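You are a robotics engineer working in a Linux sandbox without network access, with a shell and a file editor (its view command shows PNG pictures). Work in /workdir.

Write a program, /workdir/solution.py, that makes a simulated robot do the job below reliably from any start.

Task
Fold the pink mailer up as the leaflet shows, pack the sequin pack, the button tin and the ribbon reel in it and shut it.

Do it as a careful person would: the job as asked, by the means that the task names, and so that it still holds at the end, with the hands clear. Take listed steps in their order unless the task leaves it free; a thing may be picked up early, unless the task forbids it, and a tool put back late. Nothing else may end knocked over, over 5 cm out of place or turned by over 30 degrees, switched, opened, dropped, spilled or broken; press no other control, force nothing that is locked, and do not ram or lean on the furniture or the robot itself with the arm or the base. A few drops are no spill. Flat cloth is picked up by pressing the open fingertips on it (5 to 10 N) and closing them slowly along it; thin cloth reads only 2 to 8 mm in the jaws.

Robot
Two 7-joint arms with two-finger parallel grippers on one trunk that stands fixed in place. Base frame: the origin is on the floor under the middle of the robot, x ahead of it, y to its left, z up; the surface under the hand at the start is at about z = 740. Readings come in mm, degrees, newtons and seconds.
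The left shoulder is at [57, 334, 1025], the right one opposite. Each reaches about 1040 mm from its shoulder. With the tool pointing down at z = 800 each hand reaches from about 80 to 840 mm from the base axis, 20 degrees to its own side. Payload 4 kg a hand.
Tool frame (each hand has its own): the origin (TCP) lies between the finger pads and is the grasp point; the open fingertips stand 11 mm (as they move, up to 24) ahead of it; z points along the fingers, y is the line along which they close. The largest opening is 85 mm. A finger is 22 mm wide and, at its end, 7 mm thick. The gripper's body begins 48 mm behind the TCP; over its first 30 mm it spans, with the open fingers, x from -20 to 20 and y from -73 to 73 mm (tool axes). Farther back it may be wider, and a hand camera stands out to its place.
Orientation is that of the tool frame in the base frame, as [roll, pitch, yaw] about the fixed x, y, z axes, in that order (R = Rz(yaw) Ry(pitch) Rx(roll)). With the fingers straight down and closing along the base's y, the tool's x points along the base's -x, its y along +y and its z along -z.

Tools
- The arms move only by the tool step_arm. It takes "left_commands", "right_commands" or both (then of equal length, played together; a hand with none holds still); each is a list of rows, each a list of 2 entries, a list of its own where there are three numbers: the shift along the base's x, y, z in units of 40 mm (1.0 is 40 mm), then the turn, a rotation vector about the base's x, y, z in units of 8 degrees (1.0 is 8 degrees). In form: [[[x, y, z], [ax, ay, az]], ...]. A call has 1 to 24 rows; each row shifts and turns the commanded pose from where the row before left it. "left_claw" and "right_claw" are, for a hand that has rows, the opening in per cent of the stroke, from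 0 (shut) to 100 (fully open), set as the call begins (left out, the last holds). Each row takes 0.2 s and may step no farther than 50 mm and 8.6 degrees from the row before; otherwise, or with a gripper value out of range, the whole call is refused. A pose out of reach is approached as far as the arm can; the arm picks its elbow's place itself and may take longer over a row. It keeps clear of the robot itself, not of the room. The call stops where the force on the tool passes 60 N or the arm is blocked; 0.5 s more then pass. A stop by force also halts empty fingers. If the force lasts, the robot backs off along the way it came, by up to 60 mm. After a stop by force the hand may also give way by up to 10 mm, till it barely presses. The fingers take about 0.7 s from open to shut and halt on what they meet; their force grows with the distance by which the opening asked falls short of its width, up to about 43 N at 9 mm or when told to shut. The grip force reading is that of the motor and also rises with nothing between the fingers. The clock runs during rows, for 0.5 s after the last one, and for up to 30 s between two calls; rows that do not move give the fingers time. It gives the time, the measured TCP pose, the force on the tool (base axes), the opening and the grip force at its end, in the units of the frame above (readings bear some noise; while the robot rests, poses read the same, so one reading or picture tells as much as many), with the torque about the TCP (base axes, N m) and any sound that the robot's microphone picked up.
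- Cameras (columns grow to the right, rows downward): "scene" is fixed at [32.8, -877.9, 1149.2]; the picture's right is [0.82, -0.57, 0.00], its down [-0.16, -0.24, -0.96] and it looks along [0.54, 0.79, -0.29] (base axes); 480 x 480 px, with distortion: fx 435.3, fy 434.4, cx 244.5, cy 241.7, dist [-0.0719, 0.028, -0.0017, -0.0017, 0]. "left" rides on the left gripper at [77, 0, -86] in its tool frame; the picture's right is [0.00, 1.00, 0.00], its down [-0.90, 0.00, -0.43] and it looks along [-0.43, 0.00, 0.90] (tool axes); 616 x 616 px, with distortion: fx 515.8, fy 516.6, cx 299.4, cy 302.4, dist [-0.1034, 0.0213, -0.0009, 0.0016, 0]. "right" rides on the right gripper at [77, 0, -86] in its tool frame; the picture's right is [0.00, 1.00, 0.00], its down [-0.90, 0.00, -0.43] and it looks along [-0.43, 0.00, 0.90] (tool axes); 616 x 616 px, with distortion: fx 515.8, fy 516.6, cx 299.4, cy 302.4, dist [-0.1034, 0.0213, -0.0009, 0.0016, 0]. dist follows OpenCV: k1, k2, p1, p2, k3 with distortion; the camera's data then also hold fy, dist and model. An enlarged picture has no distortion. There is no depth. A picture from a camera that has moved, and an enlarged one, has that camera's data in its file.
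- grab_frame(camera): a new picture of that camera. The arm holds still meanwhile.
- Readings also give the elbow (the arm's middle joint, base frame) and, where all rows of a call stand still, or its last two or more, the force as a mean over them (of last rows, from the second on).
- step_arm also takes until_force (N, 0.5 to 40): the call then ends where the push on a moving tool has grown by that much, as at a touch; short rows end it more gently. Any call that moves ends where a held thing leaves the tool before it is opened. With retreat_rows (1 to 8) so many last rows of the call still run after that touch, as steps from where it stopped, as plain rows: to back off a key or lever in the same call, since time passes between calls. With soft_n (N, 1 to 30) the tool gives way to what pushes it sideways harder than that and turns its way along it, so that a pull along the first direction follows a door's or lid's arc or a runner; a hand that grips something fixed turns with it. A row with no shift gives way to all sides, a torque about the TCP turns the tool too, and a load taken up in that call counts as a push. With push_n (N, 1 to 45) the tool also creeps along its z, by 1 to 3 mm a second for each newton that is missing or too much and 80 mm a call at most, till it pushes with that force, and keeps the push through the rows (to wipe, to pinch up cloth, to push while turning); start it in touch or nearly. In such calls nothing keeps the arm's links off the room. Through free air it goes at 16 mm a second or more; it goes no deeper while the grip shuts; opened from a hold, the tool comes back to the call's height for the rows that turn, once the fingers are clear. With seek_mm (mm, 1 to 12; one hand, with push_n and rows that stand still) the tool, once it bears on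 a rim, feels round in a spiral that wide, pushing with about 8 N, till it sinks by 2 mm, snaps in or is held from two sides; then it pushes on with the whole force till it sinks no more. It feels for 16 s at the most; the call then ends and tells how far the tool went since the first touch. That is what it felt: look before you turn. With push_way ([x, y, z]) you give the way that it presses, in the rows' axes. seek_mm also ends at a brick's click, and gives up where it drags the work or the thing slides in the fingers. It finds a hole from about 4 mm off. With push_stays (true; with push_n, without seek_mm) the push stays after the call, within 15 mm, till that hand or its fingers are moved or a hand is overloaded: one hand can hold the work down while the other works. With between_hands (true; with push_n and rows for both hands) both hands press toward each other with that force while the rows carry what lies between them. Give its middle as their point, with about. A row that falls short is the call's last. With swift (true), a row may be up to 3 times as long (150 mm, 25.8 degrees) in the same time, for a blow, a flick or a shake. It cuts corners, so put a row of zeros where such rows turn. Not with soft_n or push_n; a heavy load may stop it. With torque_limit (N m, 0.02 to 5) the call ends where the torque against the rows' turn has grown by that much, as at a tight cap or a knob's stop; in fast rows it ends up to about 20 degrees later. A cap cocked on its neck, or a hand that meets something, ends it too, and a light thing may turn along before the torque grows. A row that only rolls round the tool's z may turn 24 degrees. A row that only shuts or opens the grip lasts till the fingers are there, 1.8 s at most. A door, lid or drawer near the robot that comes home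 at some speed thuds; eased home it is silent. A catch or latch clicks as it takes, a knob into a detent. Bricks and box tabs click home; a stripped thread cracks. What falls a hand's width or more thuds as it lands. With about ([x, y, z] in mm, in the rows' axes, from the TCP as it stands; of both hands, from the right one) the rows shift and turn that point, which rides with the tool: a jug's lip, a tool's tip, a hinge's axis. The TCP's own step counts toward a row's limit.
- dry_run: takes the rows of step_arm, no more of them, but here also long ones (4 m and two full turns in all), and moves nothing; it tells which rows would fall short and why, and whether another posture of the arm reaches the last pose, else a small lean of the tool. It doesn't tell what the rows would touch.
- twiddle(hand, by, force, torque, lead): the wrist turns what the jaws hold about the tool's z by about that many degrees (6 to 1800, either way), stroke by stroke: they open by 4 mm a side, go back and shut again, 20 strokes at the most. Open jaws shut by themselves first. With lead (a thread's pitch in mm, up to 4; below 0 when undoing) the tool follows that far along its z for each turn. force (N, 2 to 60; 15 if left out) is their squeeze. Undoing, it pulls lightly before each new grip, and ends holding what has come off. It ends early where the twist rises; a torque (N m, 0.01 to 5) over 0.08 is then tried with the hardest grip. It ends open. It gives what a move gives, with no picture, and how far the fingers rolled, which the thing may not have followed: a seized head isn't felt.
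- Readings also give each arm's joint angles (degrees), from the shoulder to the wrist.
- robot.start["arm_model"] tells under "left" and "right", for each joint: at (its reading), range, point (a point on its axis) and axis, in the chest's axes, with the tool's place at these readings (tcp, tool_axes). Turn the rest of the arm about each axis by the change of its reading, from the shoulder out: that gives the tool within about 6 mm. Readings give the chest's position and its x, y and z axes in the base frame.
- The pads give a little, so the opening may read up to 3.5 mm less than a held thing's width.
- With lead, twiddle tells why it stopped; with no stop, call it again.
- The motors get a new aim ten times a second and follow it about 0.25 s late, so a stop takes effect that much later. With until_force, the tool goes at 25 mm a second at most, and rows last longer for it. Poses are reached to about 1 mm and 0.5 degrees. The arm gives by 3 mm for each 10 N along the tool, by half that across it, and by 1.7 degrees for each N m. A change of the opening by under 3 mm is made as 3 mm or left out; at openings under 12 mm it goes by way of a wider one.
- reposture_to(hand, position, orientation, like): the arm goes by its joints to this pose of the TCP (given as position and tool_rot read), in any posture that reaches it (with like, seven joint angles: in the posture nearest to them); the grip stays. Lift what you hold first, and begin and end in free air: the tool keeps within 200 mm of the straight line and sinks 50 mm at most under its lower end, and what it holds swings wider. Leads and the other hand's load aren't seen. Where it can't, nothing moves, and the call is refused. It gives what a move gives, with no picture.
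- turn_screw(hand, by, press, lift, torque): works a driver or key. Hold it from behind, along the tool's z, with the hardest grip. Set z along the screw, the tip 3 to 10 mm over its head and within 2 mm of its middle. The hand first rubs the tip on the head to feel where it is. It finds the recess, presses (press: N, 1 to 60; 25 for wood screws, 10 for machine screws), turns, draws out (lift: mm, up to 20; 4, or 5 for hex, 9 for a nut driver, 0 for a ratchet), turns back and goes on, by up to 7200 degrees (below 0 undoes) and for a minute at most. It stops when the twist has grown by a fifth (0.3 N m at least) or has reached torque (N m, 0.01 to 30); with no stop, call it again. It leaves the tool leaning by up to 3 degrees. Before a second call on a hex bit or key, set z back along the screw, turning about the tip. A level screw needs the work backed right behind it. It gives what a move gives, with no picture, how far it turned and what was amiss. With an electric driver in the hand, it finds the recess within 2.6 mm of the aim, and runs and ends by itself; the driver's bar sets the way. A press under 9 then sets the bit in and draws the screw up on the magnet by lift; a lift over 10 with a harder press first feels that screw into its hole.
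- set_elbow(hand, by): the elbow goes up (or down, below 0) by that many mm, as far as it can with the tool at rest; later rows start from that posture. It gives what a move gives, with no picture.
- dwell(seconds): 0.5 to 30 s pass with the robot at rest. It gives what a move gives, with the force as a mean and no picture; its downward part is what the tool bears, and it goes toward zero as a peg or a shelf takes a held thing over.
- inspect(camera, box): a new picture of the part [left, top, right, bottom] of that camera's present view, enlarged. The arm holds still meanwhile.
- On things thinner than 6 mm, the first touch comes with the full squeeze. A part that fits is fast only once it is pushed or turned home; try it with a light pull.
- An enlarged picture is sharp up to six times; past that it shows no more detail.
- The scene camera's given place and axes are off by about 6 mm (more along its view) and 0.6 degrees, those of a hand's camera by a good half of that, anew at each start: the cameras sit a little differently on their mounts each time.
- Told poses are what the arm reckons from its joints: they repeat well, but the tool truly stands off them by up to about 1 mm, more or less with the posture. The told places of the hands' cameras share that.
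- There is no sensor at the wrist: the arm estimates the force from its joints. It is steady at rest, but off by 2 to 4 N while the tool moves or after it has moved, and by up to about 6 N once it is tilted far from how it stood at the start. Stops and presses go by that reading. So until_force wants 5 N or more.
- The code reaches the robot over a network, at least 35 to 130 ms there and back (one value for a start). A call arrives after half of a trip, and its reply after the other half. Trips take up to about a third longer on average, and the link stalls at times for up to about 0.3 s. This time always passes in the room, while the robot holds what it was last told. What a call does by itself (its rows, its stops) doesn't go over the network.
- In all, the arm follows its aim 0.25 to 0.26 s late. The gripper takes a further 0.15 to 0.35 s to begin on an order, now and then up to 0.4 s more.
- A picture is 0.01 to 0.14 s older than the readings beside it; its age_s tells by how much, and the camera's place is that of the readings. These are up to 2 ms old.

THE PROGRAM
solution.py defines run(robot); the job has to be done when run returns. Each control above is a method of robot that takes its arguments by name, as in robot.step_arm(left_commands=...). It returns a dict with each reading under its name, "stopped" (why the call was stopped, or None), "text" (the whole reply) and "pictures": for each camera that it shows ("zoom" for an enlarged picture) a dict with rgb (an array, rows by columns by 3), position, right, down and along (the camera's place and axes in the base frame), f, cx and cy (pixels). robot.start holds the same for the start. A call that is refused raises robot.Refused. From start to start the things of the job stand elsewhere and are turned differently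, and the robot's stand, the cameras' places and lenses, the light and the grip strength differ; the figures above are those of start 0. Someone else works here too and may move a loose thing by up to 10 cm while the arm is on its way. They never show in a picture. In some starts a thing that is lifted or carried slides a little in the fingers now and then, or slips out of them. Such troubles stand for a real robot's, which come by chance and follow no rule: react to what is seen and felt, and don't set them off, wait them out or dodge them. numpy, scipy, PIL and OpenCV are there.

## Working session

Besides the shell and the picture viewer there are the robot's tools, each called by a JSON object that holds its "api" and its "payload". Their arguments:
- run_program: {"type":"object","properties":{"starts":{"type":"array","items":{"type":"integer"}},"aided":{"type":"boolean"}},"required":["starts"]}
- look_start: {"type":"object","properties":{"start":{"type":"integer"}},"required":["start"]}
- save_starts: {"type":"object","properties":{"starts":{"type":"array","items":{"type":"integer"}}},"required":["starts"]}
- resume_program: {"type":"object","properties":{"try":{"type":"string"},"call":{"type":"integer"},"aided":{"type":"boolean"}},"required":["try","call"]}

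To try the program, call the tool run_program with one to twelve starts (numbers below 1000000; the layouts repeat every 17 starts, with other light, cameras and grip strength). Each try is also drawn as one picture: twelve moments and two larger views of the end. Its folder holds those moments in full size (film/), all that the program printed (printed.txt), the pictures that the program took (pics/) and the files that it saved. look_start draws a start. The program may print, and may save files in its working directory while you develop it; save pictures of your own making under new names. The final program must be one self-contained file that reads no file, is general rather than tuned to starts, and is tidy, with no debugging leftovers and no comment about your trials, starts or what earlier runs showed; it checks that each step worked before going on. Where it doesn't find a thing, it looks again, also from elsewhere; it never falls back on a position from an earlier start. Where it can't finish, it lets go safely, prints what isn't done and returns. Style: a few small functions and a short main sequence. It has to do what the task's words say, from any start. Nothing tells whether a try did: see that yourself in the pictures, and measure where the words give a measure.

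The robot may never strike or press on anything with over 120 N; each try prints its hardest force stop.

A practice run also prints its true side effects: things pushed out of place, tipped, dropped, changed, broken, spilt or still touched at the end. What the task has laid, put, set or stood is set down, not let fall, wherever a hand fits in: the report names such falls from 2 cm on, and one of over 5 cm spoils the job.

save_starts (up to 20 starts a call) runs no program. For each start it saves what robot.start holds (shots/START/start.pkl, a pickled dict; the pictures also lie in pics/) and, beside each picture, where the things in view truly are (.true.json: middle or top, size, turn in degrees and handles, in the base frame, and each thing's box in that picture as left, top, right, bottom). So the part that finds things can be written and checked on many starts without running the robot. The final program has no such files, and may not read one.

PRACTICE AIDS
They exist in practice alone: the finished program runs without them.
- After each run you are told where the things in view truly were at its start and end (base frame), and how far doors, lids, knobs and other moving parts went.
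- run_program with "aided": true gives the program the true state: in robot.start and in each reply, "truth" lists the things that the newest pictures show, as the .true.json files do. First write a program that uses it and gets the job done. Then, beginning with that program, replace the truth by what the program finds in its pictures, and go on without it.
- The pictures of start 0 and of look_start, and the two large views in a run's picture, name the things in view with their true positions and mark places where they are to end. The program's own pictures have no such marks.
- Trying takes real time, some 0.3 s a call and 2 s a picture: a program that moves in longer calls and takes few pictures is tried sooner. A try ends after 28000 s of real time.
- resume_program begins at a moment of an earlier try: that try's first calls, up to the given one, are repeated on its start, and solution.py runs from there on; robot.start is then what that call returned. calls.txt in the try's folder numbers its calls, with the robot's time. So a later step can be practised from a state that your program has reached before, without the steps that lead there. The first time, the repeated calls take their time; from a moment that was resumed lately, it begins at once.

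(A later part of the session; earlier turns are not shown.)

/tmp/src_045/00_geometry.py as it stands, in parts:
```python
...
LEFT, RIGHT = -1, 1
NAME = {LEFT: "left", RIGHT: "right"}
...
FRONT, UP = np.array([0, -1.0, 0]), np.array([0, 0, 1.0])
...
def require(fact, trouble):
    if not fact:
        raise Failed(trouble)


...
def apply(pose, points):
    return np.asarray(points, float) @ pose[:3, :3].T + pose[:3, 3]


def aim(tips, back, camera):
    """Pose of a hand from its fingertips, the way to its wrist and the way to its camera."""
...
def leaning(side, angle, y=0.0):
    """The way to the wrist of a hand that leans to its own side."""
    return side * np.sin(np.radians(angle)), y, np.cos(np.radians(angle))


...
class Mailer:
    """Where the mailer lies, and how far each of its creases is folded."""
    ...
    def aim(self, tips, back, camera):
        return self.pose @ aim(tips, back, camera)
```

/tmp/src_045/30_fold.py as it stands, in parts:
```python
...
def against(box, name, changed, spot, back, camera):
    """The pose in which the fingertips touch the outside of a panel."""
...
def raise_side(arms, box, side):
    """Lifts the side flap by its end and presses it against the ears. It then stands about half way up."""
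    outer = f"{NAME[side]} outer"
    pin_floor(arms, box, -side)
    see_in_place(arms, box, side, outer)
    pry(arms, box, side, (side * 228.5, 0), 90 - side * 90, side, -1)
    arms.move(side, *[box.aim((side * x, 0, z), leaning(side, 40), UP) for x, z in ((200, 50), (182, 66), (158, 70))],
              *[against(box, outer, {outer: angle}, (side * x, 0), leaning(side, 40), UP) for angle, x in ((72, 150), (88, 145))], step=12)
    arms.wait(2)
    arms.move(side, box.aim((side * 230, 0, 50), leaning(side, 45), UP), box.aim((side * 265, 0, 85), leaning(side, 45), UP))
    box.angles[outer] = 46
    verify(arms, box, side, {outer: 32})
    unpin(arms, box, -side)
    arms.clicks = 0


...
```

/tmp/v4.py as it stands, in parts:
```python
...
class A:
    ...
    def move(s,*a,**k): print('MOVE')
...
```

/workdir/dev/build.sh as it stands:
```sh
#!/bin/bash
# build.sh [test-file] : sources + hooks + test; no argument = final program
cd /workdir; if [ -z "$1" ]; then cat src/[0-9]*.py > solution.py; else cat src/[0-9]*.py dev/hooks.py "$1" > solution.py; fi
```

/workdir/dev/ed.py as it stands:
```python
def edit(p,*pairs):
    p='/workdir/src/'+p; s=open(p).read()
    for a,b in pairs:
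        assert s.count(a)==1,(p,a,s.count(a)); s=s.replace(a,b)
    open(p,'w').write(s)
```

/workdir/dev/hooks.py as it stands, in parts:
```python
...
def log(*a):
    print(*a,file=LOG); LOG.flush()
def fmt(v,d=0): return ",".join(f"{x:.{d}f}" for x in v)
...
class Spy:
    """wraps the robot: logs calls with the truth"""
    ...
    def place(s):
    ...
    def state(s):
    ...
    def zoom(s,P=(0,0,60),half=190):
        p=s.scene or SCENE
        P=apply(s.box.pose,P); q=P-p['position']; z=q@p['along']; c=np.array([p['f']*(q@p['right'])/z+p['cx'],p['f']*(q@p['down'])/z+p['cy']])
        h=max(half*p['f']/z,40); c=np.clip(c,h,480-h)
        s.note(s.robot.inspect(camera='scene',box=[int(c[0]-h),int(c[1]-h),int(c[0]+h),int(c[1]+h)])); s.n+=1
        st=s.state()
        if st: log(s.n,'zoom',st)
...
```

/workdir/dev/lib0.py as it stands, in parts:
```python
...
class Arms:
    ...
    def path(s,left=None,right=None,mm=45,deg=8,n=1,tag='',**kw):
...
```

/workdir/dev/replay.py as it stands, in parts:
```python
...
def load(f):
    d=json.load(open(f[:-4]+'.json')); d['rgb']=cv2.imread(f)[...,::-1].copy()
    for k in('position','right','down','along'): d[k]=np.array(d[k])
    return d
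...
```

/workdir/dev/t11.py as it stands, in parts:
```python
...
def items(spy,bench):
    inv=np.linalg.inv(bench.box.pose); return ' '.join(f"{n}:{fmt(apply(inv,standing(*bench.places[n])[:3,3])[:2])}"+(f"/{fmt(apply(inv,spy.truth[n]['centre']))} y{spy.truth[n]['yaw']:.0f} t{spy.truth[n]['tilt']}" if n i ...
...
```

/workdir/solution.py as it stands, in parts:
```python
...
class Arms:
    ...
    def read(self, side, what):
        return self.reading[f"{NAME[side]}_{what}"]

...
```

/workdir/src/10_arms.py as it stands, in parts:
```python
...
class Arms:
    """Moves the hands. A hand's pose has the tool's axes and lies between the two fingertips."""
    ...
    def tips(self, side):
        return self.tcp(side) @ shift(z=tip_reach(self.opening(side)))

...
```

```bash
cd /workdir; cut -c1-260 runs/052_start69/log.txt; cat runs/052_start69/printed.txt | tail; ls runs/052_start69/pics | grep png | tail -12
```

```text
M472,122,741,-91,0 F=82 B=80 Lfe=81 Lbe=80 Rt=11 Ri=10 Ro=16 Rfe=82 Rbe=80 212.7,-0.2,32.6
1 run t285 l(-11,-3,3) F-7,-4,35 r(199,-0,50) F1,1,-2 Rt=10 Ri=9 Ro=26
3 run t286 r(182,0,66) F1,1,-2 Rt=8 Ri=7 Ro=39
5 run t288 r(158,0,70) F2,1,-2 Rt=6 Ri=5 Ro=54
7 run t290 r(125,-0,47) F0,1,-2 F=81 B=77 Rt=-0 Ri=1 Ro=72 Rfe=86 Rbe=84
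9 run t291 r(117,1,48) F1,1,-1 Ro=80 Rfe=87 Rbe=87
11 run t292 r(110,0,48) F2,1,0 Ro=88 Rfe=89 Rbe=89
176_zoom.png
178_zoom.png
180_zoom.png
182_zoom.png
184_zoom.png
186_zoom.png
```

```bash
cd /workdir; cat > dev/t13.py <<'E'
import pickle
def run(robot):
    spy=Spy(robot); spy.box=Mailer(472.6,121.7,-91.2); arms=Arms(spy)
    log(robot.start['text']); log(spy.state(),*[fmt(apply(np.linalg.inv(spy.box.pose),arms.tips(s)[:3,3]),1) for s in NAME])
    spy.zoom((100,0,40),110); spy.grab_frame(camera='left'); spy.grab_frame(camera='right'); log(spy.state())
SCENE=(lambda d:{k:np.array(v) if isinstance(v,list) else v for k,v in d.items()})(__import__('json').load(open('/workdir/runs/045_start69/pics/000_scene.json')))
E
dev/build.sh dev/t13.py
```

```text
(no output)
```

{"api": "resume_program", "payload": {"try": "045_start69", "call": 140, "aided": true}}

```text
start 69: the program ran to its end; ended at 288 s after 3 calls; force stops 1, the hardest at 60 N; side effects: trim mailer is still touched; trim mailer right roll is still touched; picture: runs/053_start69/film.png
truly, at the start (base frame, mm): pink mailer middle [551.0, 77.0, 741.0], turned 165.0 degrees; sequin pack middle [450.0, 492.0, 748.0], turned -110.0 degrees; pink mailer inside top [550.0, 73.0, 743.0], turned 165.0 degrees; button tin middle [433.0, -359.0, 748.0], turned -130.0 degrees; ribbon reel middle [392.0, -248.0, 748.0], turned 143.0 degrees; pink mailer lid middle [505.0, -96.0, 741.0], turned to -0.0 degrees (shut 90.0, open 0.0); pink mailer tuck flap middle [483.0, -179.0, 741.0], turned to -0.0 degrees (shut 90.0, open 0.0); pink mailer left lid wing middle [612.0, -125.0, 741.0], turned to 0.0 degrees (shut 90.0, open 0.0); pink mailer right front ear middle [456.0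, 194.0, 741.0], turned to -0.0 degrees (shut 90.0, open 0.0); pink mailer back wall middle [528.0, -10.0, 741.0], turned to -0.0 degrees (shut 90.0, open 0.0); pink mailer right lid wing middle [398.0, -69.0, 741.0], turned to 0.0 degrees (shut 90.0, open 0.0); pink mailer front wall middle [574.0, 164.0, 741.0], turned to 0.0 degrees (shut 90.0, open 0.0); pink mailer left back ear middle [645.0, -40.0, 741.0], turned to 0.0 degrees (shut 90.0, open 0.0); pink mailer right outer wall middle [425.0, 110.0, 741.0], turned to -0.0 degrees (shut 90.0, open 0.0); pink mailer right wall top middle [391.0, 119.0, 741.0], turned to 0.0 degrees (shut 90.0, open 0.0); leaflet middle [770.0, -274.0, 873.0], turned -93.0 degrees
truly, at the end (base frame, mm): pink mailer middle [473.0, 125.0, 741.0], turned -91.0 degrees; sequin pack middle [450.0, 492.0, 748.0], turned -110.0 degrees; pink mailer inside top [477.0, 125.0, 743.0], turned -91.0 degrees; button tin middle [433.0, -359.0, 748.0], turned -130.0 degrees; ribbon reel middle [392.0, -248.0, 748.0], turned 143.0 degrees; pink mailer right wall top middle [470.0, 0.0, 803.0], turned to -0.1 degrees (shut 90.0, open 0.0); pink mailer right inner wall middle [470.0, -13.0, 834.0], turned to 1.0 degrees (shut 90.0, open 0.0); pink mailer right outer wall middle [471.0, 14.0, 771.0], turned to 66.7 degrees (shut 90.0, open 0.0); pink mailer front wall middle [409.0, 126.0, 772.0], turned to 81.1 degrees (shut 90.0, open 0.0); pink mailer right front ear middle [433.0, 28.0, 775.0], turned to 84.2 degrees (shut 90.0, open 0.0); pink mailer back wall middle [539.0, 124.0, 772.0], turned to 76.7 degrees (shut 90.0, open 0.0); pink mailer right back ear middle [511.0, 26.0, 777.0], turned to 82.4 degrees (shut 90.0, open 0.0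); pink mailer left back ear middle [515.0, 223.0, 777.0], turned to 80.2 degrees (shut 90.0, open 0.0); pink mailer right lid wing middle [557.0, 13.0, 860.0], turned to 0.2 degrees (shut 90.0, open 0.0); pink mailer left outer wall middle [475.0, 255.0, 742.0], turned to 0.3 degrees (shut 90.0, open 0.0); pink mailer lid middle [559.0, 123.0, 859.0], turned to 0.8 degrees (shut 90.0, open 0.0)
truly, parts that move: pink mailer lid turns from 90 (shut) to 0 (open) degrees: -0 at the start, -0 to 0.8 on the way, 0.8 at the end; pink mailer tuck flap turns from 90 (shut) to 0 (open) degrees: -0 at the start, -0 to -0 on the way, -0 at the end; pink mailer left lid wing turns from 90 (shut) to 0 (open) degrees: 0 at the start, 0 to 4.4 on the way, 4.4 at the end; pink mailer right front ear turns from 90 (shut) to 0 (open) degrees: -0 at the start, -0 to 84.2 on the way, 84.2 at the end; pink mailer back wall turns from 90 (shut) to 0 (open) degrees: -0 at the start, -0 to 79.7 on the way, 76.7 at the end; pink mailer right lid wing turns from 90 (shut) to 0 (open) degrees: 0 at the start, 0 to 0.2 on the way, 0.2 at the end; pink mailer front wall turns from 90 (shut) to 0 (open) degrees: 0 at the start, 0 to 82.3 on the way, 81.1 at the end; pink mailer left back ear turns from 90 (shut) to 0 (open) degrees: 0 at the start, 0 to 80.2 on the way, 80.2 at the end
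```

```bash
cd /workdir; cut -c1-360 runs/053_start69/log.txt; python3 - <<'E'
import cv2,glob,numpy as np
fs=sorted(glob.glob('/workdir/runs/053_start69/pics/*.png'))[-3:]; print(fs)
cv2.imwrite('/tmp/o.png',np.hstack([cv2.resize(cv2.imread(f),(520,520)) for f in fs]))
E
```

```text
time: 287.2
left_position: [468.9, 140.5, 766.9]
left_tool_rot: [-163.0, 3.2, 179.6]
left_force: [-2.6, 0.6, 5.1]
left_moment: [0.14, -0.25, 0.24]
left_gripper_width: 0.0
left_grasp_force: 15.3
left_joint angles: [-16.9, 51.6, -47.3, 113.4, 49.2, 26.2, 121.6]
left_elbow: [371.0, 432.1, 1290.0]
right_position: [469.4, -23.4, 810.9]
right_tool_rot: [-179.9, -40.4, 88.8]
right_force: [1.9, 0.8, -3.1]
right_moment: [-0.22, 0.07, 0.37]
right_gripper_width: 18.5
right_grasp_force: 0.0
right_joint angles: [-16.5, 55.7, -48.5, 110.9, -3.8, 14.0, 80.2]
right_elbow: [387.9, -434.9, 1266.2]
right joints allow a turn about the tool's z of: [320.0, -160.0]
chest position: [-0.0, -0.1, 1024.7]
chest axes: [[1.0, 0.0, 0.0001], [0.0, 1.0, 0.0], [-0.0001, 0.0, 1.0]]
stops so far: 1, the hardest at 60 N
stopped in row 14 (right hand): the force on the tool passed its limit at 60 N (the readings are from after the stop); the commanded pose is now the measured one
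M472,125,741,-91,0 F=81 B=77 Lw=4 Lbe=80 Ri=1 Ro=67 Rfe=84 Rbe=82 -11.7,-2.7,3.8 129.3,-0.2,52.3
1 zoom M473,125,741,-91,0

['/workdir/runs/053_start69/pics/177_zoom.png', '/workdir/runs/053_start69/pics/178_left.png', '/workdir/runs/053_start69/pics/179_right.png']
```

View /tmp/o.png

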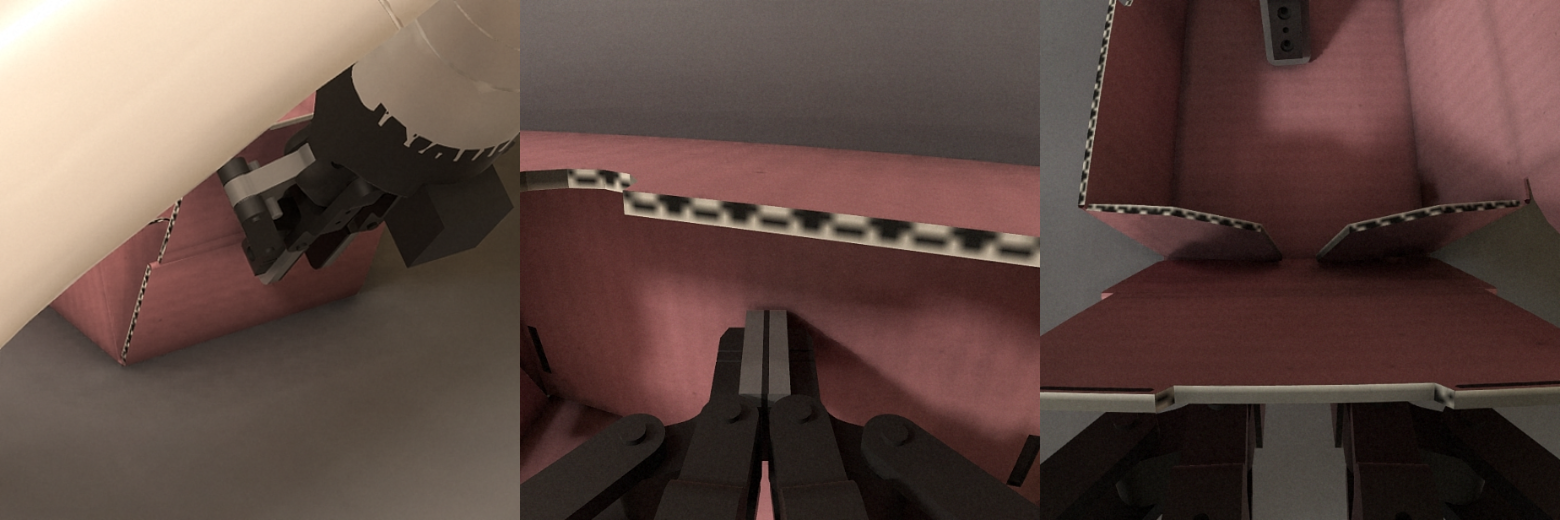

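```bash
cd /workdir; python3 - <<'E'
import sys; sys.path.insert(0,'dev')
from ed import edit
edit('30_fold.py',('''    arms.move(side, *[box.aim((side * x, 0, z), leaning(side, 40), UP) for x, z in ((200, 50), (182, 66), (158, 70))],
              *[against(box, outer, {outer: angle}, (side * x, 0), leaning(side, 40), UP) for angle, x in ((72, 150), (88, 145))], step=12)
''','''    arms.move(side, *[box.aim((side * x, 0, z), leaning(side, 40), UP) for x, z in ((200, 50), (182, 66), (158, 70))], step=12)
    arc = [against(box, outer, {outer: angle}, (side * x, 0), leaning(side, 40), UP) for angle, x in ((72, 150), (88, 145))]
    require(arms.move(side, *arc, step=12, until_force=35), "the side flap jams on the ears")
'''))
E
cat > dev/t12.py <<'E'
import pickle
def run(robot):
    spy=Spy(robot); spy.Refused=robot.Refused
    arms=Arms(spy); box=Mailer(*spy.place()); spy.box=box
    if robot.start['time']<286: box.place[:]=472.6,121.7,-91.2
    side=RIGHT; outer='right outer'
    arms.width[RIGHT]=23-3.3
    log(spy.state(),fmt(apply(np.linalg.inv(box.pose),arms.tips(RIGHT)[:3,3]),1))
    try:
        arms.move(side, *[box.aim((side * x, 0, z), leaning(side, 40), UP) for x, z in ((200, 50), (182, 66), (158, 70))], step=12)
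        arc = [against(box, outer, {outer: angle}, (side * x, 0), leaning(side, 40), UP) for angle, x in ((72, 150), (88, 145))]
        require(arms.move(side, *arc, step=12, until_force=35), "the side flap jams on the ears")
    except Failed as e: log(repr(e))
E
dev/build.sh dev/t12.py
```

```text
(no output)
```

{"api": "resume_program", "payload": {"try": "045_start69", "call": 139, "aided": true}}

```text
start 69: the program ran to its end; ended at 289 s after 2 calls; force stops 0; side effects: trim mailer is still touched; trim mailer right side is still touched; picture: runs/054_start69/film.png
truly, at the start (base frame, mm): pink mailer middle [551.0, 77.0, 741.0], turned 165.0 degrees; sequin pack middle [450.0, 492.0, 748.0], turned -110.0 degrees; pink mailer inside top [550.0, 73.0, 743.0], turned 165.0 degrees; button tin middle [433.0, -359.0, 748.0], turned -130.0 degrees; ribbon reel middle [392.0, -248.0, 748.0], turned 143.0 degrees; pink mailer lid middle [505.0, -96.0, 741.0], turned to -0.0 degrees (shut 90.0, open 0.0); pink mailer tuck flap middle [483.0, -179.0, 741.0], turned to -0.0 degrees (shut 90.0, open 0.0); pink mailer left lid wing middle [612.0, -125.0, 741.0], turned to 0.0 degrees (shut 90.0, open 0.0); pink mailer right front ear middle [456.0, 194.0, 741.0], turned to -0.0 degrees (shut 90.0, open 0.0); pink mailer back wall middle [528.0, -10.0, 741.0], turned to -0.0 degrees (shut 90.0, open 0.0); pink mailer right lid wing middle [398.0, -69.0, 741.0], turned to 0.0 degrees (shut 90.0, open 0.0); pink mailer front wall middle [574.0, 164.0, 741.0], turned to 0.0 degrees (shut 90.0, open 0.0); pink mailer left back ear middle [645.0, -40.0, 741.0], turned to 0.0 degrees (shut 90.0, open 0.0); pink mailer right outer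 wall middle [425.0, 110.0, 741.0], turned to -0.0 degrees (shut 90.0, open 0.0); pink mailer right wall top middle [391.0, 119.0, 741.0], turned to 0.0 degrees (shut 90.0, open 0.0); leaflet middle [770.0, -274.0, 873.0], turned -93.0 degrees
truly, at the end (base frame, mm): pink mailer middle [472.0, 122.0, 741.0], turned -91.0 degrees; sequin pack middle [450.0, 492.0, 748.0], turned -110.0 degrees; pink mailer inside top [476.0, 122.0, 743.0], turned -91.0 degrees; button tin middle [433.0, -359.0, 748.0], turned -130.0 degrees; ribbon reel middle [392.0, -248.0, 748.0], turned 143.0 degrees; pink mailer right wall top middle [470.0, 22.0, 808.0], turned to 0.0 degrees (shut 90.0, open 0.0); pink mailer right outer wall middle [470.0, 23.0, 773.0], turned to 88.2 degrees (shut 90.0, open 0.0); pink mailer right inner wall middle [470.0, 21.0, 842.0], turned to 0.6 degrees (shut 90.0, open 0.0); pink mailer right front ear middle [433.0, 27.0, 775.0], turned to 89.1 degrees (shut 90.0, open 0.0); pink mailer right back ear middle [511.0, 26.0, 777.0], turned to 89.0 degrees (shut 90.0, open 0.0); pink mailer front wall middle [408.0, 123.0, 772.0], turned to 80.8 degrees (shut 90.0, open 0.0); pink mailer back wall middle [539.0, 121.0, 772.0], turned to 76.7 degrees (shut 90.0, open 0.0); pink mailer left back ear middle [515.0, 220.0, 777.0], turned to 80.2 degrees (shut 90.0, open 0.0); pink mailer right lid wing middle [556.0, 10.0, 860.0], turned to 0.2 degrees (shut 90.0, open 0.0); pink mailer left outer wall middle [475.0, 252.0, 742.0], turned to 0.0 degrees (shut 90.0, open 0.0); pink mailer lid middle [558.0, 120.0, 859.0], turned to 0.8 degrees (shut 90.0, open 0.0)
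truly, parts that move: pink mailer lid turns from 90 (shut) to 0 (open) degrees: -0 at the start, -0 to 0.8 on the way, 0.8 at the end; pink mailer tuck flap turns from 90 (shut) to 0 (open) degrees: -0 at the start, -0 to -0 on the way, -0 at the end; pink mailer left lid wing turns from 90 (shut) to 0 (open) degrees: 0 at the start, 0 to 4.4 on the way, 4.4 at the end; pink mailer right front ear turns from 90 (shut) to 0 (open) degrees: -0 at the start, -0 to 89.1 on the way, 89.1 at the end; pink mailer back wall turns from 90 (shut) to 0 (open) degrees: -0 at the start, -0 to 79.7 on the way, 76.7 at the end; pink mailer right lid wing turns from 90 (shut) to 0 (open) degrees: 0 at the start, 0 to 0.2 on the way, 0.2 at the end; pink mailer front wall turns from 90 (shut) to 0 (open) degrees: 0 at the start, 0 to 82.3 on the way, 80.8 at the end; pink mailer left back ear turns from 90 (shut) to 0 (open) degrees: 0 at the start, 0 to 80.2 on the way, 80.2 at the end
```

{"api": "resume_program", "payload": {"try": "034_start51", "call": 148, "aided": true}}

```text
start 51: the program ran to its end; ended at 295 s after 2 calls; force stops 0; side effects: trim mailer is still touched; trim mailer right side is still touched; picture: runs/055_start51/film.png
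truly, at the start (base frame, mm): pink mailer middle [502.0, 138.0, 741.0], turned -97.0 degrees; sequin pack middle [353.0, 313.0, 748.0], turned 96.0 degrees; pink mailer inside top [506.0, 138.0, 743.0], turned -97.0 degrees; button tin middle [445.0, -260.0, 748.0], turned -128.0 degrees; ribbon reel middle [389.0, -141.0, 748.0], turned -46.0 degrees; pink mailer right inner wall middle [478.0, -59.0, 741.0], turned to 0.0 degrees (shut 90.0, open 0.0); pink mailer right wall top middle [482.0, -25.0, 741.0], turned to 0.0 degrees (shut 90.0, open 0.0); pink mailer right outer wall middle [487.0, 9.0, 741.0], turned to -0.0 degrees (shut 90.0, open 0.0); pink mailer right back ear middle [576.0, 7.0, 741.0], turned to 0.0 degrees (shut 90.0, open 0.0); leaflet middle [679.0, -352.0, 873.0], turned -82.0 degrees; pink mailer left front ear middle [428.0, 269.0, 741.0], turned to -0.0 degrees (shut 90.0, open 0.0); pink mailer left outer wall middle [518.0, 267.0, 741.0], turned to -0.0 degrees (shut 90.0, open 0.0); pink mailer left wall top middle [522.0, 302.0, 741.0], turned to 0.0 degrees (shut 90.0, open 0.0); pink mailer right lid wing middle [668.0, 7.0, 741.0], turned to 0.0 degrees (shut 90.0, open 0.0); pink mailer left inner wall middle [526.0, 336.0, 741.0], turned to 0.0 degrees (shut 90.0, open 0.0); pink mailer right front ear middle [399.0, 29.0, 741.0], turned to -0.0 degrees (shut 90.0, open 0.0)
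truly, at the end (base frame, mm): pink mailer middle [480.0, 163.0, 741.0], turned -91.0 degrees; sequin pack middle [380.0, 480.0, 748.0], turned 135.0 degrees; pink mailer inside top [484.0, 163.0, 743.0], turned -91.0 degrees; button tin middle [445.0, -260.0, 748.0], turned -128.0 degrees; ribbon reel middle [389.0, -141.0, 748.0], turned -46.0 degrees; pink mailer right wall top middle [478.0, 63.0, 808.0], turned to -0.4 degrees (shut 90.0, open 0.0); pink mailer right outer wall middle [478.0, 64.0, 773.0], turned to 88.2 degrees (shut 90.0, open 0.0); pink mailer right inner wall middle [478.0, 62.0, 842.0], turned to 0.7 degrees (shut 90.0, open 0.0); pink mailer right front ear middle [440.0, 69.0, 775.0], turned to 89.1 degrees (shut 90.0, open 0.0); pink mailer right back ear middle [518.0, 67.0, 777.0], turned to 89.0 degrees (shut 90.0, open 0.0); pink mailer front wall middle [416.0, 164.0, 772.0], turned to 81.1 degrees (shut 90.0, open 0.0); pink mailer back wall middle [546.0, 162.0, 772.0], turned to 77.4 degrees (shut 90.0, open 0.0); pink mailer left front ear middle [444.0, 263.0, 775.0], turned to 80.9 degrees (shut 90.0, open 0.0); pink mailer left back ear middle [523.0, 262.0, 777.0], turned to 80.0 degrees (shut 90.0, open 0.0); pink mailer right lid wing middle [562.0, 51.0, 860.0], turned to 0.5 degrees (shut 90.0, open 0.0); pink mailer left outer wall middle [483.0, 293.0, 742.0], turned to 0.0 degrees (shut 90.0, open 0.0)
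truly, parts that move: pink mailer right inner wall turns from 90 (shut) to 0 (open) degrees: 0 at the start, 0 to 10.2 on the way, 0.7 at the end; pink mailer right wall top turns from 90 (shut) to 0 (open) degrees: 0 at the start, -0.4 to 11 on the way, -0.4 at the end; pink mailer right outer wall turns from 90 (shut) to 0 (open) degrees: -0 at the start, -0.3 to 88.2 on the way, 88.2 at the end; pink mailer right back ear turns from 90 (shut) to 0 (open) degrees: 0 at the start, -16.8 to 139.4 on the way, 89 at the end; pink mailer left front ear turns from 90 (shut) to 0 (open) degrees: -0 at the start, -26.8 to 141.8 on the way, 80.9 at the end; pink mailer left outer wall turns from 90 (shut) to 0 (open) degrees: -0 at the start, -0 to 0.4 on the way, 0 at the end; pink mailer left wall top turns from 90 (shut) to 0 (open) degrees: 0 at the start, 0 to 0 on the way, -0 at the end; pink mailer right lid wing turns from 90 (shut) to 0 (open) degrees: 0 at the start, 0 to 0.5 on the way, 0.5 at the end
```

```bash
cd /workdir; cut -c1-260 runs/054*/log.txt runs/055*/log.txt; for r in runs/03[23]_*; do grep -E " raise_side " $r/log.txt | grep -E "o=(6|7|8|9)" | sed -E 's/ t[0-9]+//' | cut -c1-150; done
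```

```text
M472,122,741,-91,0 F=82 B=80 Lw=4 Lbe=80 Rt=11 Ri=10 Ro=16 Rfe=82 Rbe=80 212.7,-0.2,32.6
1 run t286 l(-11,-3,3) F-7,-5,35 r(157,0,70) F1,1,-2 Rt=6 Ri=5 Ro=54
2 run t289 r(109,-0,48) F0,1,-0 F=81 B=77 Rt=0 Ri=1 Ro=88 Rfe=89 Rbe=89
M480,163,741,-91,0 F=83 B=79 lid=1 Lfe=81 Lbe=80 Rt=11 Ri=10 Ro=16 Rfe=81 Rbe=80 212.5,-0.5,32.5
1 run t292 l(-10,-1,3) F-6,-6,34 r(158,0,70) F0,0,-1 Rt=6 Ri=5 Ro=53
2 run t295 r(109,-0,47) F-0,0,-1 F=81 B=77 Rt=-0 Ri=1 Ro=88 Rfe=89 Rbe=89
146 raise_side r(110,-0,48) F1,-1,-5 F=79 B=76 Rt=-0 Ri=1 Ro=86 Rfe=89 Rbe=88
202 raise_side l(-111,2,48) F-4,3,1 Lt=-0 Li=1 Lo=86 Lfe=89 Lbe=89
161 raise_side r(110,0,47) F3,-1,2 B=76 Rt=-0 Ri=1 Ro=89 Rfe=89 Rbe=89
217 raise_side l(-109,0,46) F-4,-1,-3 Lt=-0 Li=1 Lo=88 Lfe=89 Lbe=89
176 raise_side r(110,0,48) F2,1,2 B=76 Rt=-0 Ri=1 Ro=87 Rfe=89 Rbe=89
233 raise_side l(-110,-2,48) F0,1,-3 Lt=-0 Li=1 Lo=88 Lfe=89 Lbe=89
150 raise_side r(110,-1,46) F1,-0,0 F=81 B=77 Rt=-0 Ri=1 Ro=89 Rfe=89 Rbe=89
206 raise_side l(-110,1,47) F-2,-3,0 Lt=0 Li=1 Lo=87 Lfe=89 Lbe=89
194 raise_side r(110,-1,47) F2,-2,0 F=81 B=75 Rt=-0 Ri=1 Ro=86 Rfe=89 Rbe=88
251 raise_side l(-110,-1,57) F-5,1,22 M476,119,741,-90,0 Lt=-0 Li=1 Lo=87 Lfe=89 Lbe=89
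151 raise_side r(109,-0,47) F-0,1,0 F=81 B=77 Rt=0 Ri=1 Ro=89 Rfe=89 Rbe=89
152 raise_side Ro=88
207 raise_side l(-112,-1,47) F-0,-1,-1 F=88 Lt=-0 Li=1 Lo=86 Lfe=89 Lbe=89
159 raise_side r(109,0,48) F2,3,-3 F=80 Rt=-0 Ri=1 Ro=89 Rfe=89 Rbe=89
215 raise_side l(-110,-1,46) F-4,-1,3 Lt=-0 Li=1 Lo=87 Lfe=89 Lbe=89
147 raise_side r(110,-1,48) F3,-1,1 F=80 B=76 Rt=-0 Ri=1 Ro=87 Rfe=89 Rbe=89
204 raise_side l(-110,-0,47) F-1,-1,2 Lt=-0 Li=1 Lo=87 Lfe=89 Lbe=89
156 raise_side r(109,-0,48) F1,-2,0 M475,122,741,-90,0 B=77 Rt=-0 Ri=1 Ro=88 Rfe=89 Rbe=89
213 raise_side l(-111,1,48) F-2,1,-0 Lt=-0 Li=1 Lo=87 Lfe=89 Lbe=89
138 raise_side r(109,1,47) F4,-1,1 F=81 B=77 Rt=-0 Ri=1 Ro=90 Rfe=90 Rbe=90
194 raise_side l(-109,1,46) F-3,0,0 F=88 Lt=-0 Li=1 Lo=88 Lfe=89 Lbe=89
150 raise_side r(110,-1,47) F3,0,0 B=76 Rt=-0 Ri=1 Ro=88 Rfe=89 Rbe=89
207 raise_side l(-110,-1,47) F-1,-1,-1 Lt=0 Li=1 Lo=87 Lfe=89 Lbe=89
137 raise_side r(110,-0,48) F1,0,-2 F=80 B=75 Rt=-0 Ri=1 Ro=88 Rfe=89 Rbe=89
193 raise_side l(-110,1,46) F-2,2,-1 Lt=-0 Li=1 Lo=87 Lfe=89 Lbe=89
168 raise_side r(110,-0,48) F2,2,2 F=80 B=77 Rt=-0 Ri=1 Ro=88 Rfe=89 Rbe=89
224 raise_side l(-112,0,46) F-1,2,-0 Lt=-0 Li=1 Lo=85 Lfe=89 Lbe=89
159 raise_side r(111,1,47) F2,0,-2 F=80 B=76 Rt=0 Ri=1 Ro=87 Rfe=89 Rbe=89
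160 raise_side Ro=88
215 raise_side l(-111,-3,47) F-1,-0,0 Lt=-0 Li=0 Lo=85 Lfe=89 Lbe=89
150 raise_side r(110,-0,47) F3,1,-2 F=80 B=76 Rt=-0 Ri=1 Ro=87 Rfe=89 Rbe=89
206 raise_side l(-107,0,47) F-1,-1,0 Lt=-0 Li=1 Lo=90 Lfe=90 Lbe=90
```

```bash
cd /workdir; rm -f dev/resume.txt; dev/build.sh; python3 -c "import ast;ast.parse(open('solution.py').read())"; cp solution.py keep/solution_056.py; rm -rf /tmp/src_056; cp -r src /tmp/src_056
```

```text
(no output)
```

{"api": "run_program", "payload": {"starts": [70,71,72,73,74,75,76,77,78,79,80,81]}}

```text
start 70: the program ran to its end; ended at 787 s after 429 calls; force stops 0; side effects: none; picture: runs/056_start70/film.png
truly, at the start (base frame, mm): pink mailer middle [493.0, 138.0, 741.0], turned -61.0 degrees; sequin pack middle [626.0, 483.0, 748.0], turned -155.0 degrees; pink mailer inside top [496.0, 140.0, 743.0], turned -61.0 degrees; button tin middle [616.0, -294.0, 748.0], turned 105.0 degrees; ribbon reel middle [567.0, -201.0, 748.0], turned 65.0 degrees; pink mailer right inner wall middle [588.0, -36.0, 741.0], turned to 0.0 degrees (shut 90.0, open 0.0); pink mailer right wall top middle [572.0, -6.0, 741.0], turned to 0.0 degrees (shut 90.0, open 0.0); pink mailer right front ear middle [473.0, -11.0, 741.0], turned to -0.0 degrees (shut 90.0, open 0.0); pink mailer right outer wall middle [555.0, 24.0, 741.0], turned to -0.0 degrees (shut 90.0, open 0.0); pink mailer right back ear middle [629.0, 75.0, 741.0], turned to 0.0 degrees (shut 90.0, open 0.0); pink mailer left wall top middle [413.0, 283.0, 741.0], turned to 0.0 degrees (shut 90.0, open 0.0); pink mailer left inner wall middle [397.0, 313.0, 741.0], turned to 0.0 degrees (shut 90.0, open 0.0); pink mailer left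 outer wall middle [430.0, 252.0, 741.0], turned to -0.0 degrees (shut 90.0, open 0.0); pink mailer left back ear middle [512.0, 287.0, 741.0], turned to 0.0 degrees (shut 90.0, open 0.0); pink mailer front wall middle [413.0, 95.0, 741.0], turned to 0.0 degrees (shut 90.0, open 0.0); pink mailer left front ear middle [356.0, 202.0, 741.0], turned to -0.0 degrees (shut 90.0, open 0.0)
truly, at the end (base frame, mm): pink mailer right wall top middle [481.0, 60.0, 804.0], turned to 92.0 degrees (shut 90.0, open 0.0); pink mailer left wall top middle [473.0, 250.0, 804.0], turned to 92.9 degrees (shut 90.0, open 0.0); pink mailer right outer wall middle [481.0, 57.0, 773.0], turned to 89.6 degrees (shut 90.0, open 0.0); pink mailer right lid wing middle [482.0, 68.0, 779.0], turned to 89.0 degrees (shut 90.0, open 0.0); pink mailer left outer wall middle [473.0, 254.0, 773.0], turned to 89.6 degrees (shut 90.0, open 0.0); pink mailer left lid wing middle [474.0, 242.0, 779.0], turned to 89.5 degrees (shut 90.0, open 0.0); pink mailer right inner wall middle [481.0, 64.0, 773.0], turned to 87.3 degrees (shut 90.0, open 0.0); pink mailer left inner wall middle [473.0, 246.0, 773.0], turned to 86.4 degrees (shut 90.0, open 0.0); pink mailer lid middle [478.0, 155.0, 802.0], turned to 91.5 degrees (shut 90.0, open 0.0); pink mailer front wall middle [418.0, 153.0, 773.0], turned to 89.6 degrees (shut 90.0, open 0.0); pink mailer tuck flap middle [421.0, 153.0, 772.0], turned to 88.1 degrees (shut 90.0, open 0.0); pink mailer back wall middle [535.0, 158.0, 773.0], turned to 90.8 degrees (shut 90.0, open 0.0)
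truly, parts that move: pink mailer right inner wall turns from 90 (shut) to 0 (open) degrees: 0 at the start, 0 to 107.2 on the way, 87.3 at the end; pink mailer right wall top turns from 90 (shut) to 0 (open) degrees: 0 at the start, -0.4 to 98.5 on the way, 92 at the end; pink mailer right front ear turns from 90 (shut) to 0 (open) degrees: -0 at the start, -23.3 to 139.1 on the way, 89.5 at the end; pink mailer right outer wall turns from 90 (shut) to 0 (open) degrees: -0 at the start, -0.2 to 90.4 on the way, 89.6 at the end; pink mailer right back ear turns from 90 (shut) to 0 (open) degrees: 0 at the start, -14.2 to 138 on the way, 89.5 at the end; pink mailer left wall top turns from 90 (shut) to 0 (open) degrees: 0 at the start, 0 to 98.7 on the way, 92.9 at the end; pink mailer left inner wall turns from 90 (shut) to 0 (open) degrees: 0 at the start, 0 to 109 on the way, 86.4 at the end; pink mailer left outer wall turns from 90 (shut) to 0 (open) degrees: -0 at the start, -0 to 90.5 on the way, 89.6 at the end
The mailer is folded, packed and shut.

start 71: the program ran to its end; ended at 739 s after 417 calls; force stops 0; side effects: none; picture: runs/056_start71/film.png
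truly, at the start (base frame, mm): pink mailer middle [386.0, 39.0, 741.0], turned -50.0 degrees; sequin pack middle [411.0, 376.0, 748.0], turned -15.0 degrees; pink mailer inside top [389.0, 41.0, 743.0], turned -50.0 degrees; button tin middle [488.0, -383.0, 748.0], turned -92.0 degrees; ribbon reel middle [326.0, -193.0, 748.0], turned 113.0 degrees; pink mailer left lid wing middle [452.0, 239.0, 741.0], turned to 0.0 degrees (shut 90.0, open 0.0); leaflet middle [715.0, -311.0, 873.0], turned -92.0 degrees; pink mailer lid middle [523.0, 155.0, 741.0], turned to -0.0 degrees (shut 90.0, open 0.0); pink mailer tuck flap middle [588.0, 210.0, 741.0], turned to -0.0 degrees (shut 90.0, open 0.0); pink mailer left back ear middle [376.0, 189.0, 741.0], turned to 0.0 degrees (shut 90.0, open 0.0); pink mailer right inner wall middle [515.0, -113.0, 741.0], turned to 0.0 degrees (shut 90.0, open 0.0); pink mailer back wall middle [455.0, 97.0, 741.0], turned to -0.0 degrees (shut 90.0, open 0.0); pink mailer right front ear middle [397.0, -111.0, 741.0], turned to -0.0 degrees (shut 90.0, open 0.0); pink mailer right wall top middle [493.0, -87.0, 741.0], turned to 0.0 degrees (shut 90.0, open 0.0); pink mailer right outer wall middle [470.0, -60.0, 741.0], turned to -0.0 degrees (shut 90.0, open 0.0); pink mailer right lid wing middle [595.0, 71.0, 741.0], turned to 0.0 degrees (shut 90.0, open 0.0)
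truly, at the end (base frame, mm): pink mailer right wall top middle [473.0, 20.0, 804.0], turned to 92.9 degrees (shut 90.0, open 0.0); pink mailer left wall top middle [468.0, 210.0, 804.0], turned to 92.9 degrees (shut 90.0, open 0.0); pink mailer right outer wall middle [473.0, 16.0, 773.0], turned to 89.6 degrees (shut 90.0, open 0.0); pink mailer right lid wing middle [474.0, 27.0, 779.0], turned to 89.0 degrees (shut 90.0, open 0.0); pink mailer left outer wall middle [468.0, 213.0, 773.0], turned to 89.6 degrees (shut 90.0, open 0.0); pink mailer left lid wing middle [469.0, 202.0, 779.0], turned to 89.1 degrees (shut 90.0, open 0.0); pink mailer right inner wall middle [473.0, 23.0, 773.0], turned to 86.5 degrees (shut 90.0, open 0.0); pink mailer left inner wall middle [468.0, 206.0, 773.0], turned to 86.4 degrees (shut 90.0, open 0.0); pink mailer lid middle [471.0, 115.0, 802.0], turned to 91.2 degrees (shut 90.0, open 0.0); pink mailer front wall middle [411.0, 113.0, 773.0], turned to 89.3 degrees (shut 90.0, open 0.0); pink mailer tuck flap middle [414.0, 113.0, 772.0], turned to 88.4 degrees (shut 90.0, open 0.0); pink mailer back wall middle [529.0, 116.0, 773.0], turned to 91.1 degrees (shut 90.0, open 0.0); leaflet middle [715.0, -311.0, 873.0], turned -92.0 degrees
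truly, parts that move: pink mailer left lid wing turns from 90 (shut) to 0 (open) degrees: 0 at the start, -11.7 to 155.7 on the way, 89.1 at the end; pink mailer lid turns from 90 (shut) to 0 (open) degrees: -0 at the start, -3.1 to 91.2 on the way, 91.2 at the end; pink mailer tuck flap turns from 90 (shut) to 0 (open) degrees: -0 at the start, -0 to 111.7 on the way, 88.4 at the end; pink mailer left back ear turns from 90 (shut) to 0 (open) degrees: 0 at the start, -16.5 to 139.2 on the way, 89.5 at the end; pink mailer right inner wall turns from 90 (shut) to 0 (open) degrees: 0 at the start, 0 to 105.1 on the way, 86.5 at the end; pink mailer back wall turns from 90 (shut) to 0 (open) degrees: -0 at the start, -0 to 91.1 on the way, 91.1 at the end; pink mailer right front ear turns from 90 (shut) to 0 (open) degrees: -0 at the start, -24.9 to 140.8 on the way, 89.5 at the end; pink mailer right wall top turns from 90 (shut) to 0 (open) degrees: 0 at the start, -0.4 to 98.2 on the way, 92.9 at the end
The mailer is folded, packed and shut.

start 72: the program ran to its end; ended at 808 s after 461 calls; force stops 0; side effects: none; picture: runs/056_start72/film.png
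truly, at the start (base frame, mm): pink mailer middle [565.0, -21.0, 741.0], turned -78.0 degrees; sequin pack middle [630.0, 325.0, 748.0], turned 54.0 degrees; pink mailer inside top [569.0, -20.0, 743.0], turned -78.0 degrees; button tin middle [616.0, -397.0, 748.0], turned -35.0 degrees; ribbon reel middle [716.0, -214.0, 748.0], turned 41.0 degrees; pink mailer right inner wall middle [606.0, -216.0, 741.0], turned to 0.0 degrees (shut 90.0, open 0.0); pink mailer right wall top middle [599.0, -182.0, 741.0], turned to 0.0 degrees (shut 90.0, open 0.0); pink mailer right front ear middle [503.0, -158.0, 741.0], turned to -0.0 degrees (shut 90.0, open 0.0); pink mailer left inner wall middle [523.0, 174.0, 741.0], turned to 0.0 degrees (shut 90.0, open 0.0); pink mailer left wall top middle [531.0, 140.0, 741.0], turned to 0.0 degrees (shut 90.0, open 0.0); pink mailer right outer wall middle [592.0, -148.0, 741.0], turned to -0.0 degrees (shut 90.0, open 0.0); pink mailer left outer wall middle [538.0, 106.0, 741.0], turned to -0.0 degrees (shut 90.0, open 0.0); pink mailer left front ear middle [452.0, 79.0, 741.0], turned to -0.0 degrees (shut 90.0, open 0.0); pink mailer left back ear middle [627.0, 116.0, 741.0], turned to 0.0 degrees (shut 90.0, open 0.0); pink mailer right back ear middle [677.0, -121.0, 741.0], turned to 0.0 degrees (shut 90.0, open 0.0); pink mailer left lid wing middle [718.0, 124.0, 741.0], turned to 0.0 degrees (shut 90.0, open 0.0)
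truly, at the end (base frame, mm): pink mailer right wall top middle [545.0, -21.0, 804.0], turned to 91.1 degrees (shut 90.0, open 0.0); pink mailer left wall top middle [537.0, 169.0, 804.0], turned to 93.0 degrees (shut 90.0, open 0.0); pink mailer right outer wall middle [545.0, -24.0, 773.0], turned to 89.6 degrees (shut 90.0, open 0.0); pink mailer left outer wall middle [537.0, 173.0, 773.0], turned to 89.6 degrees (shut 90.0, open 0.0); pink mailer right lid wing middle [546.0, -13.0, 779.0], turned to 89.0 degrees (shut 90.0, open 0.0); pink mailer left lid wing middle [539.0, 161.0, 779.0], turned to 89.0 degrees (shut 90.0, open 0.0); pink mailer right inner wall middle [545.0, -17.0, 773.0], turned to 88.3 degrees (shut 90.0, open 0.0); pink mailer left inner wall middle [538.0, 165.0, 773.0], turned to 86.3 degrees (shut 90.0, open 0.0); pink mailer lid middle [542.0, 74.0, 802.0], turned to 91.5 degrees (shut 90.0, open 0.0); pink mailer front wall middle [482.0, 72.0, 773.0], turned to 89.6 degrees (shut 90.0, open 0.0); pink mailer tuck flap middle [485.0, 72.0, 772.0], turned to 88.1 degrees (shut 90.0, open 0.0); pink mailer back wall middle [600.0, 77.0, 773.0], turned to 90.8 degrees (shut 90.0, open 0.0); leaflet middle [876.0, -343.0, 873.0], turned -90.0 degrees
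truly, parts that move: pink mailer right inner wall turns from 90 (shut) to 0 (open) degrees: 0 at the start, 0 to 105.6 on the way, 88.3 at the end; pink mailer right wall top turns from 90 (shut) to 0 (open) degrees: 0 at the start, -0.4 to 93.5 on the way, 91.1 at the end; pink mailer right front ear turns from 90 (shut) to 0 (open) degrees: -0 at the start, -22.2 to 141.1 on the way, 89.5 at the end; pink mailer left inner wall turns from 90 (shut) to 0 (open) degrees: 0 at the start, 0 to 106.6 on the way, 86.3 at the end; pink mailer left wall top turns from 90 (shut) to 0 (open) degrees: 0 at the start, -0.1 to 98.4 on the way, 93 at the end; pink mailer right outer wall turns from 90 (shut) to 0 (open) degrees: -0 at the start, -0.8 to 90.4 on the way, 89.6 at the end; pink mailer left outer wall turns from 90 (shut) to 0 (open) degrees: -0 at the start, -0 to 90.5 on the way, 89.6 at the end; pink mailer left front ear turns from 90 (shut) to 0 (open) degrees: -0 at the start, -22.2 to 141.6 on the way, 89.5 at the end
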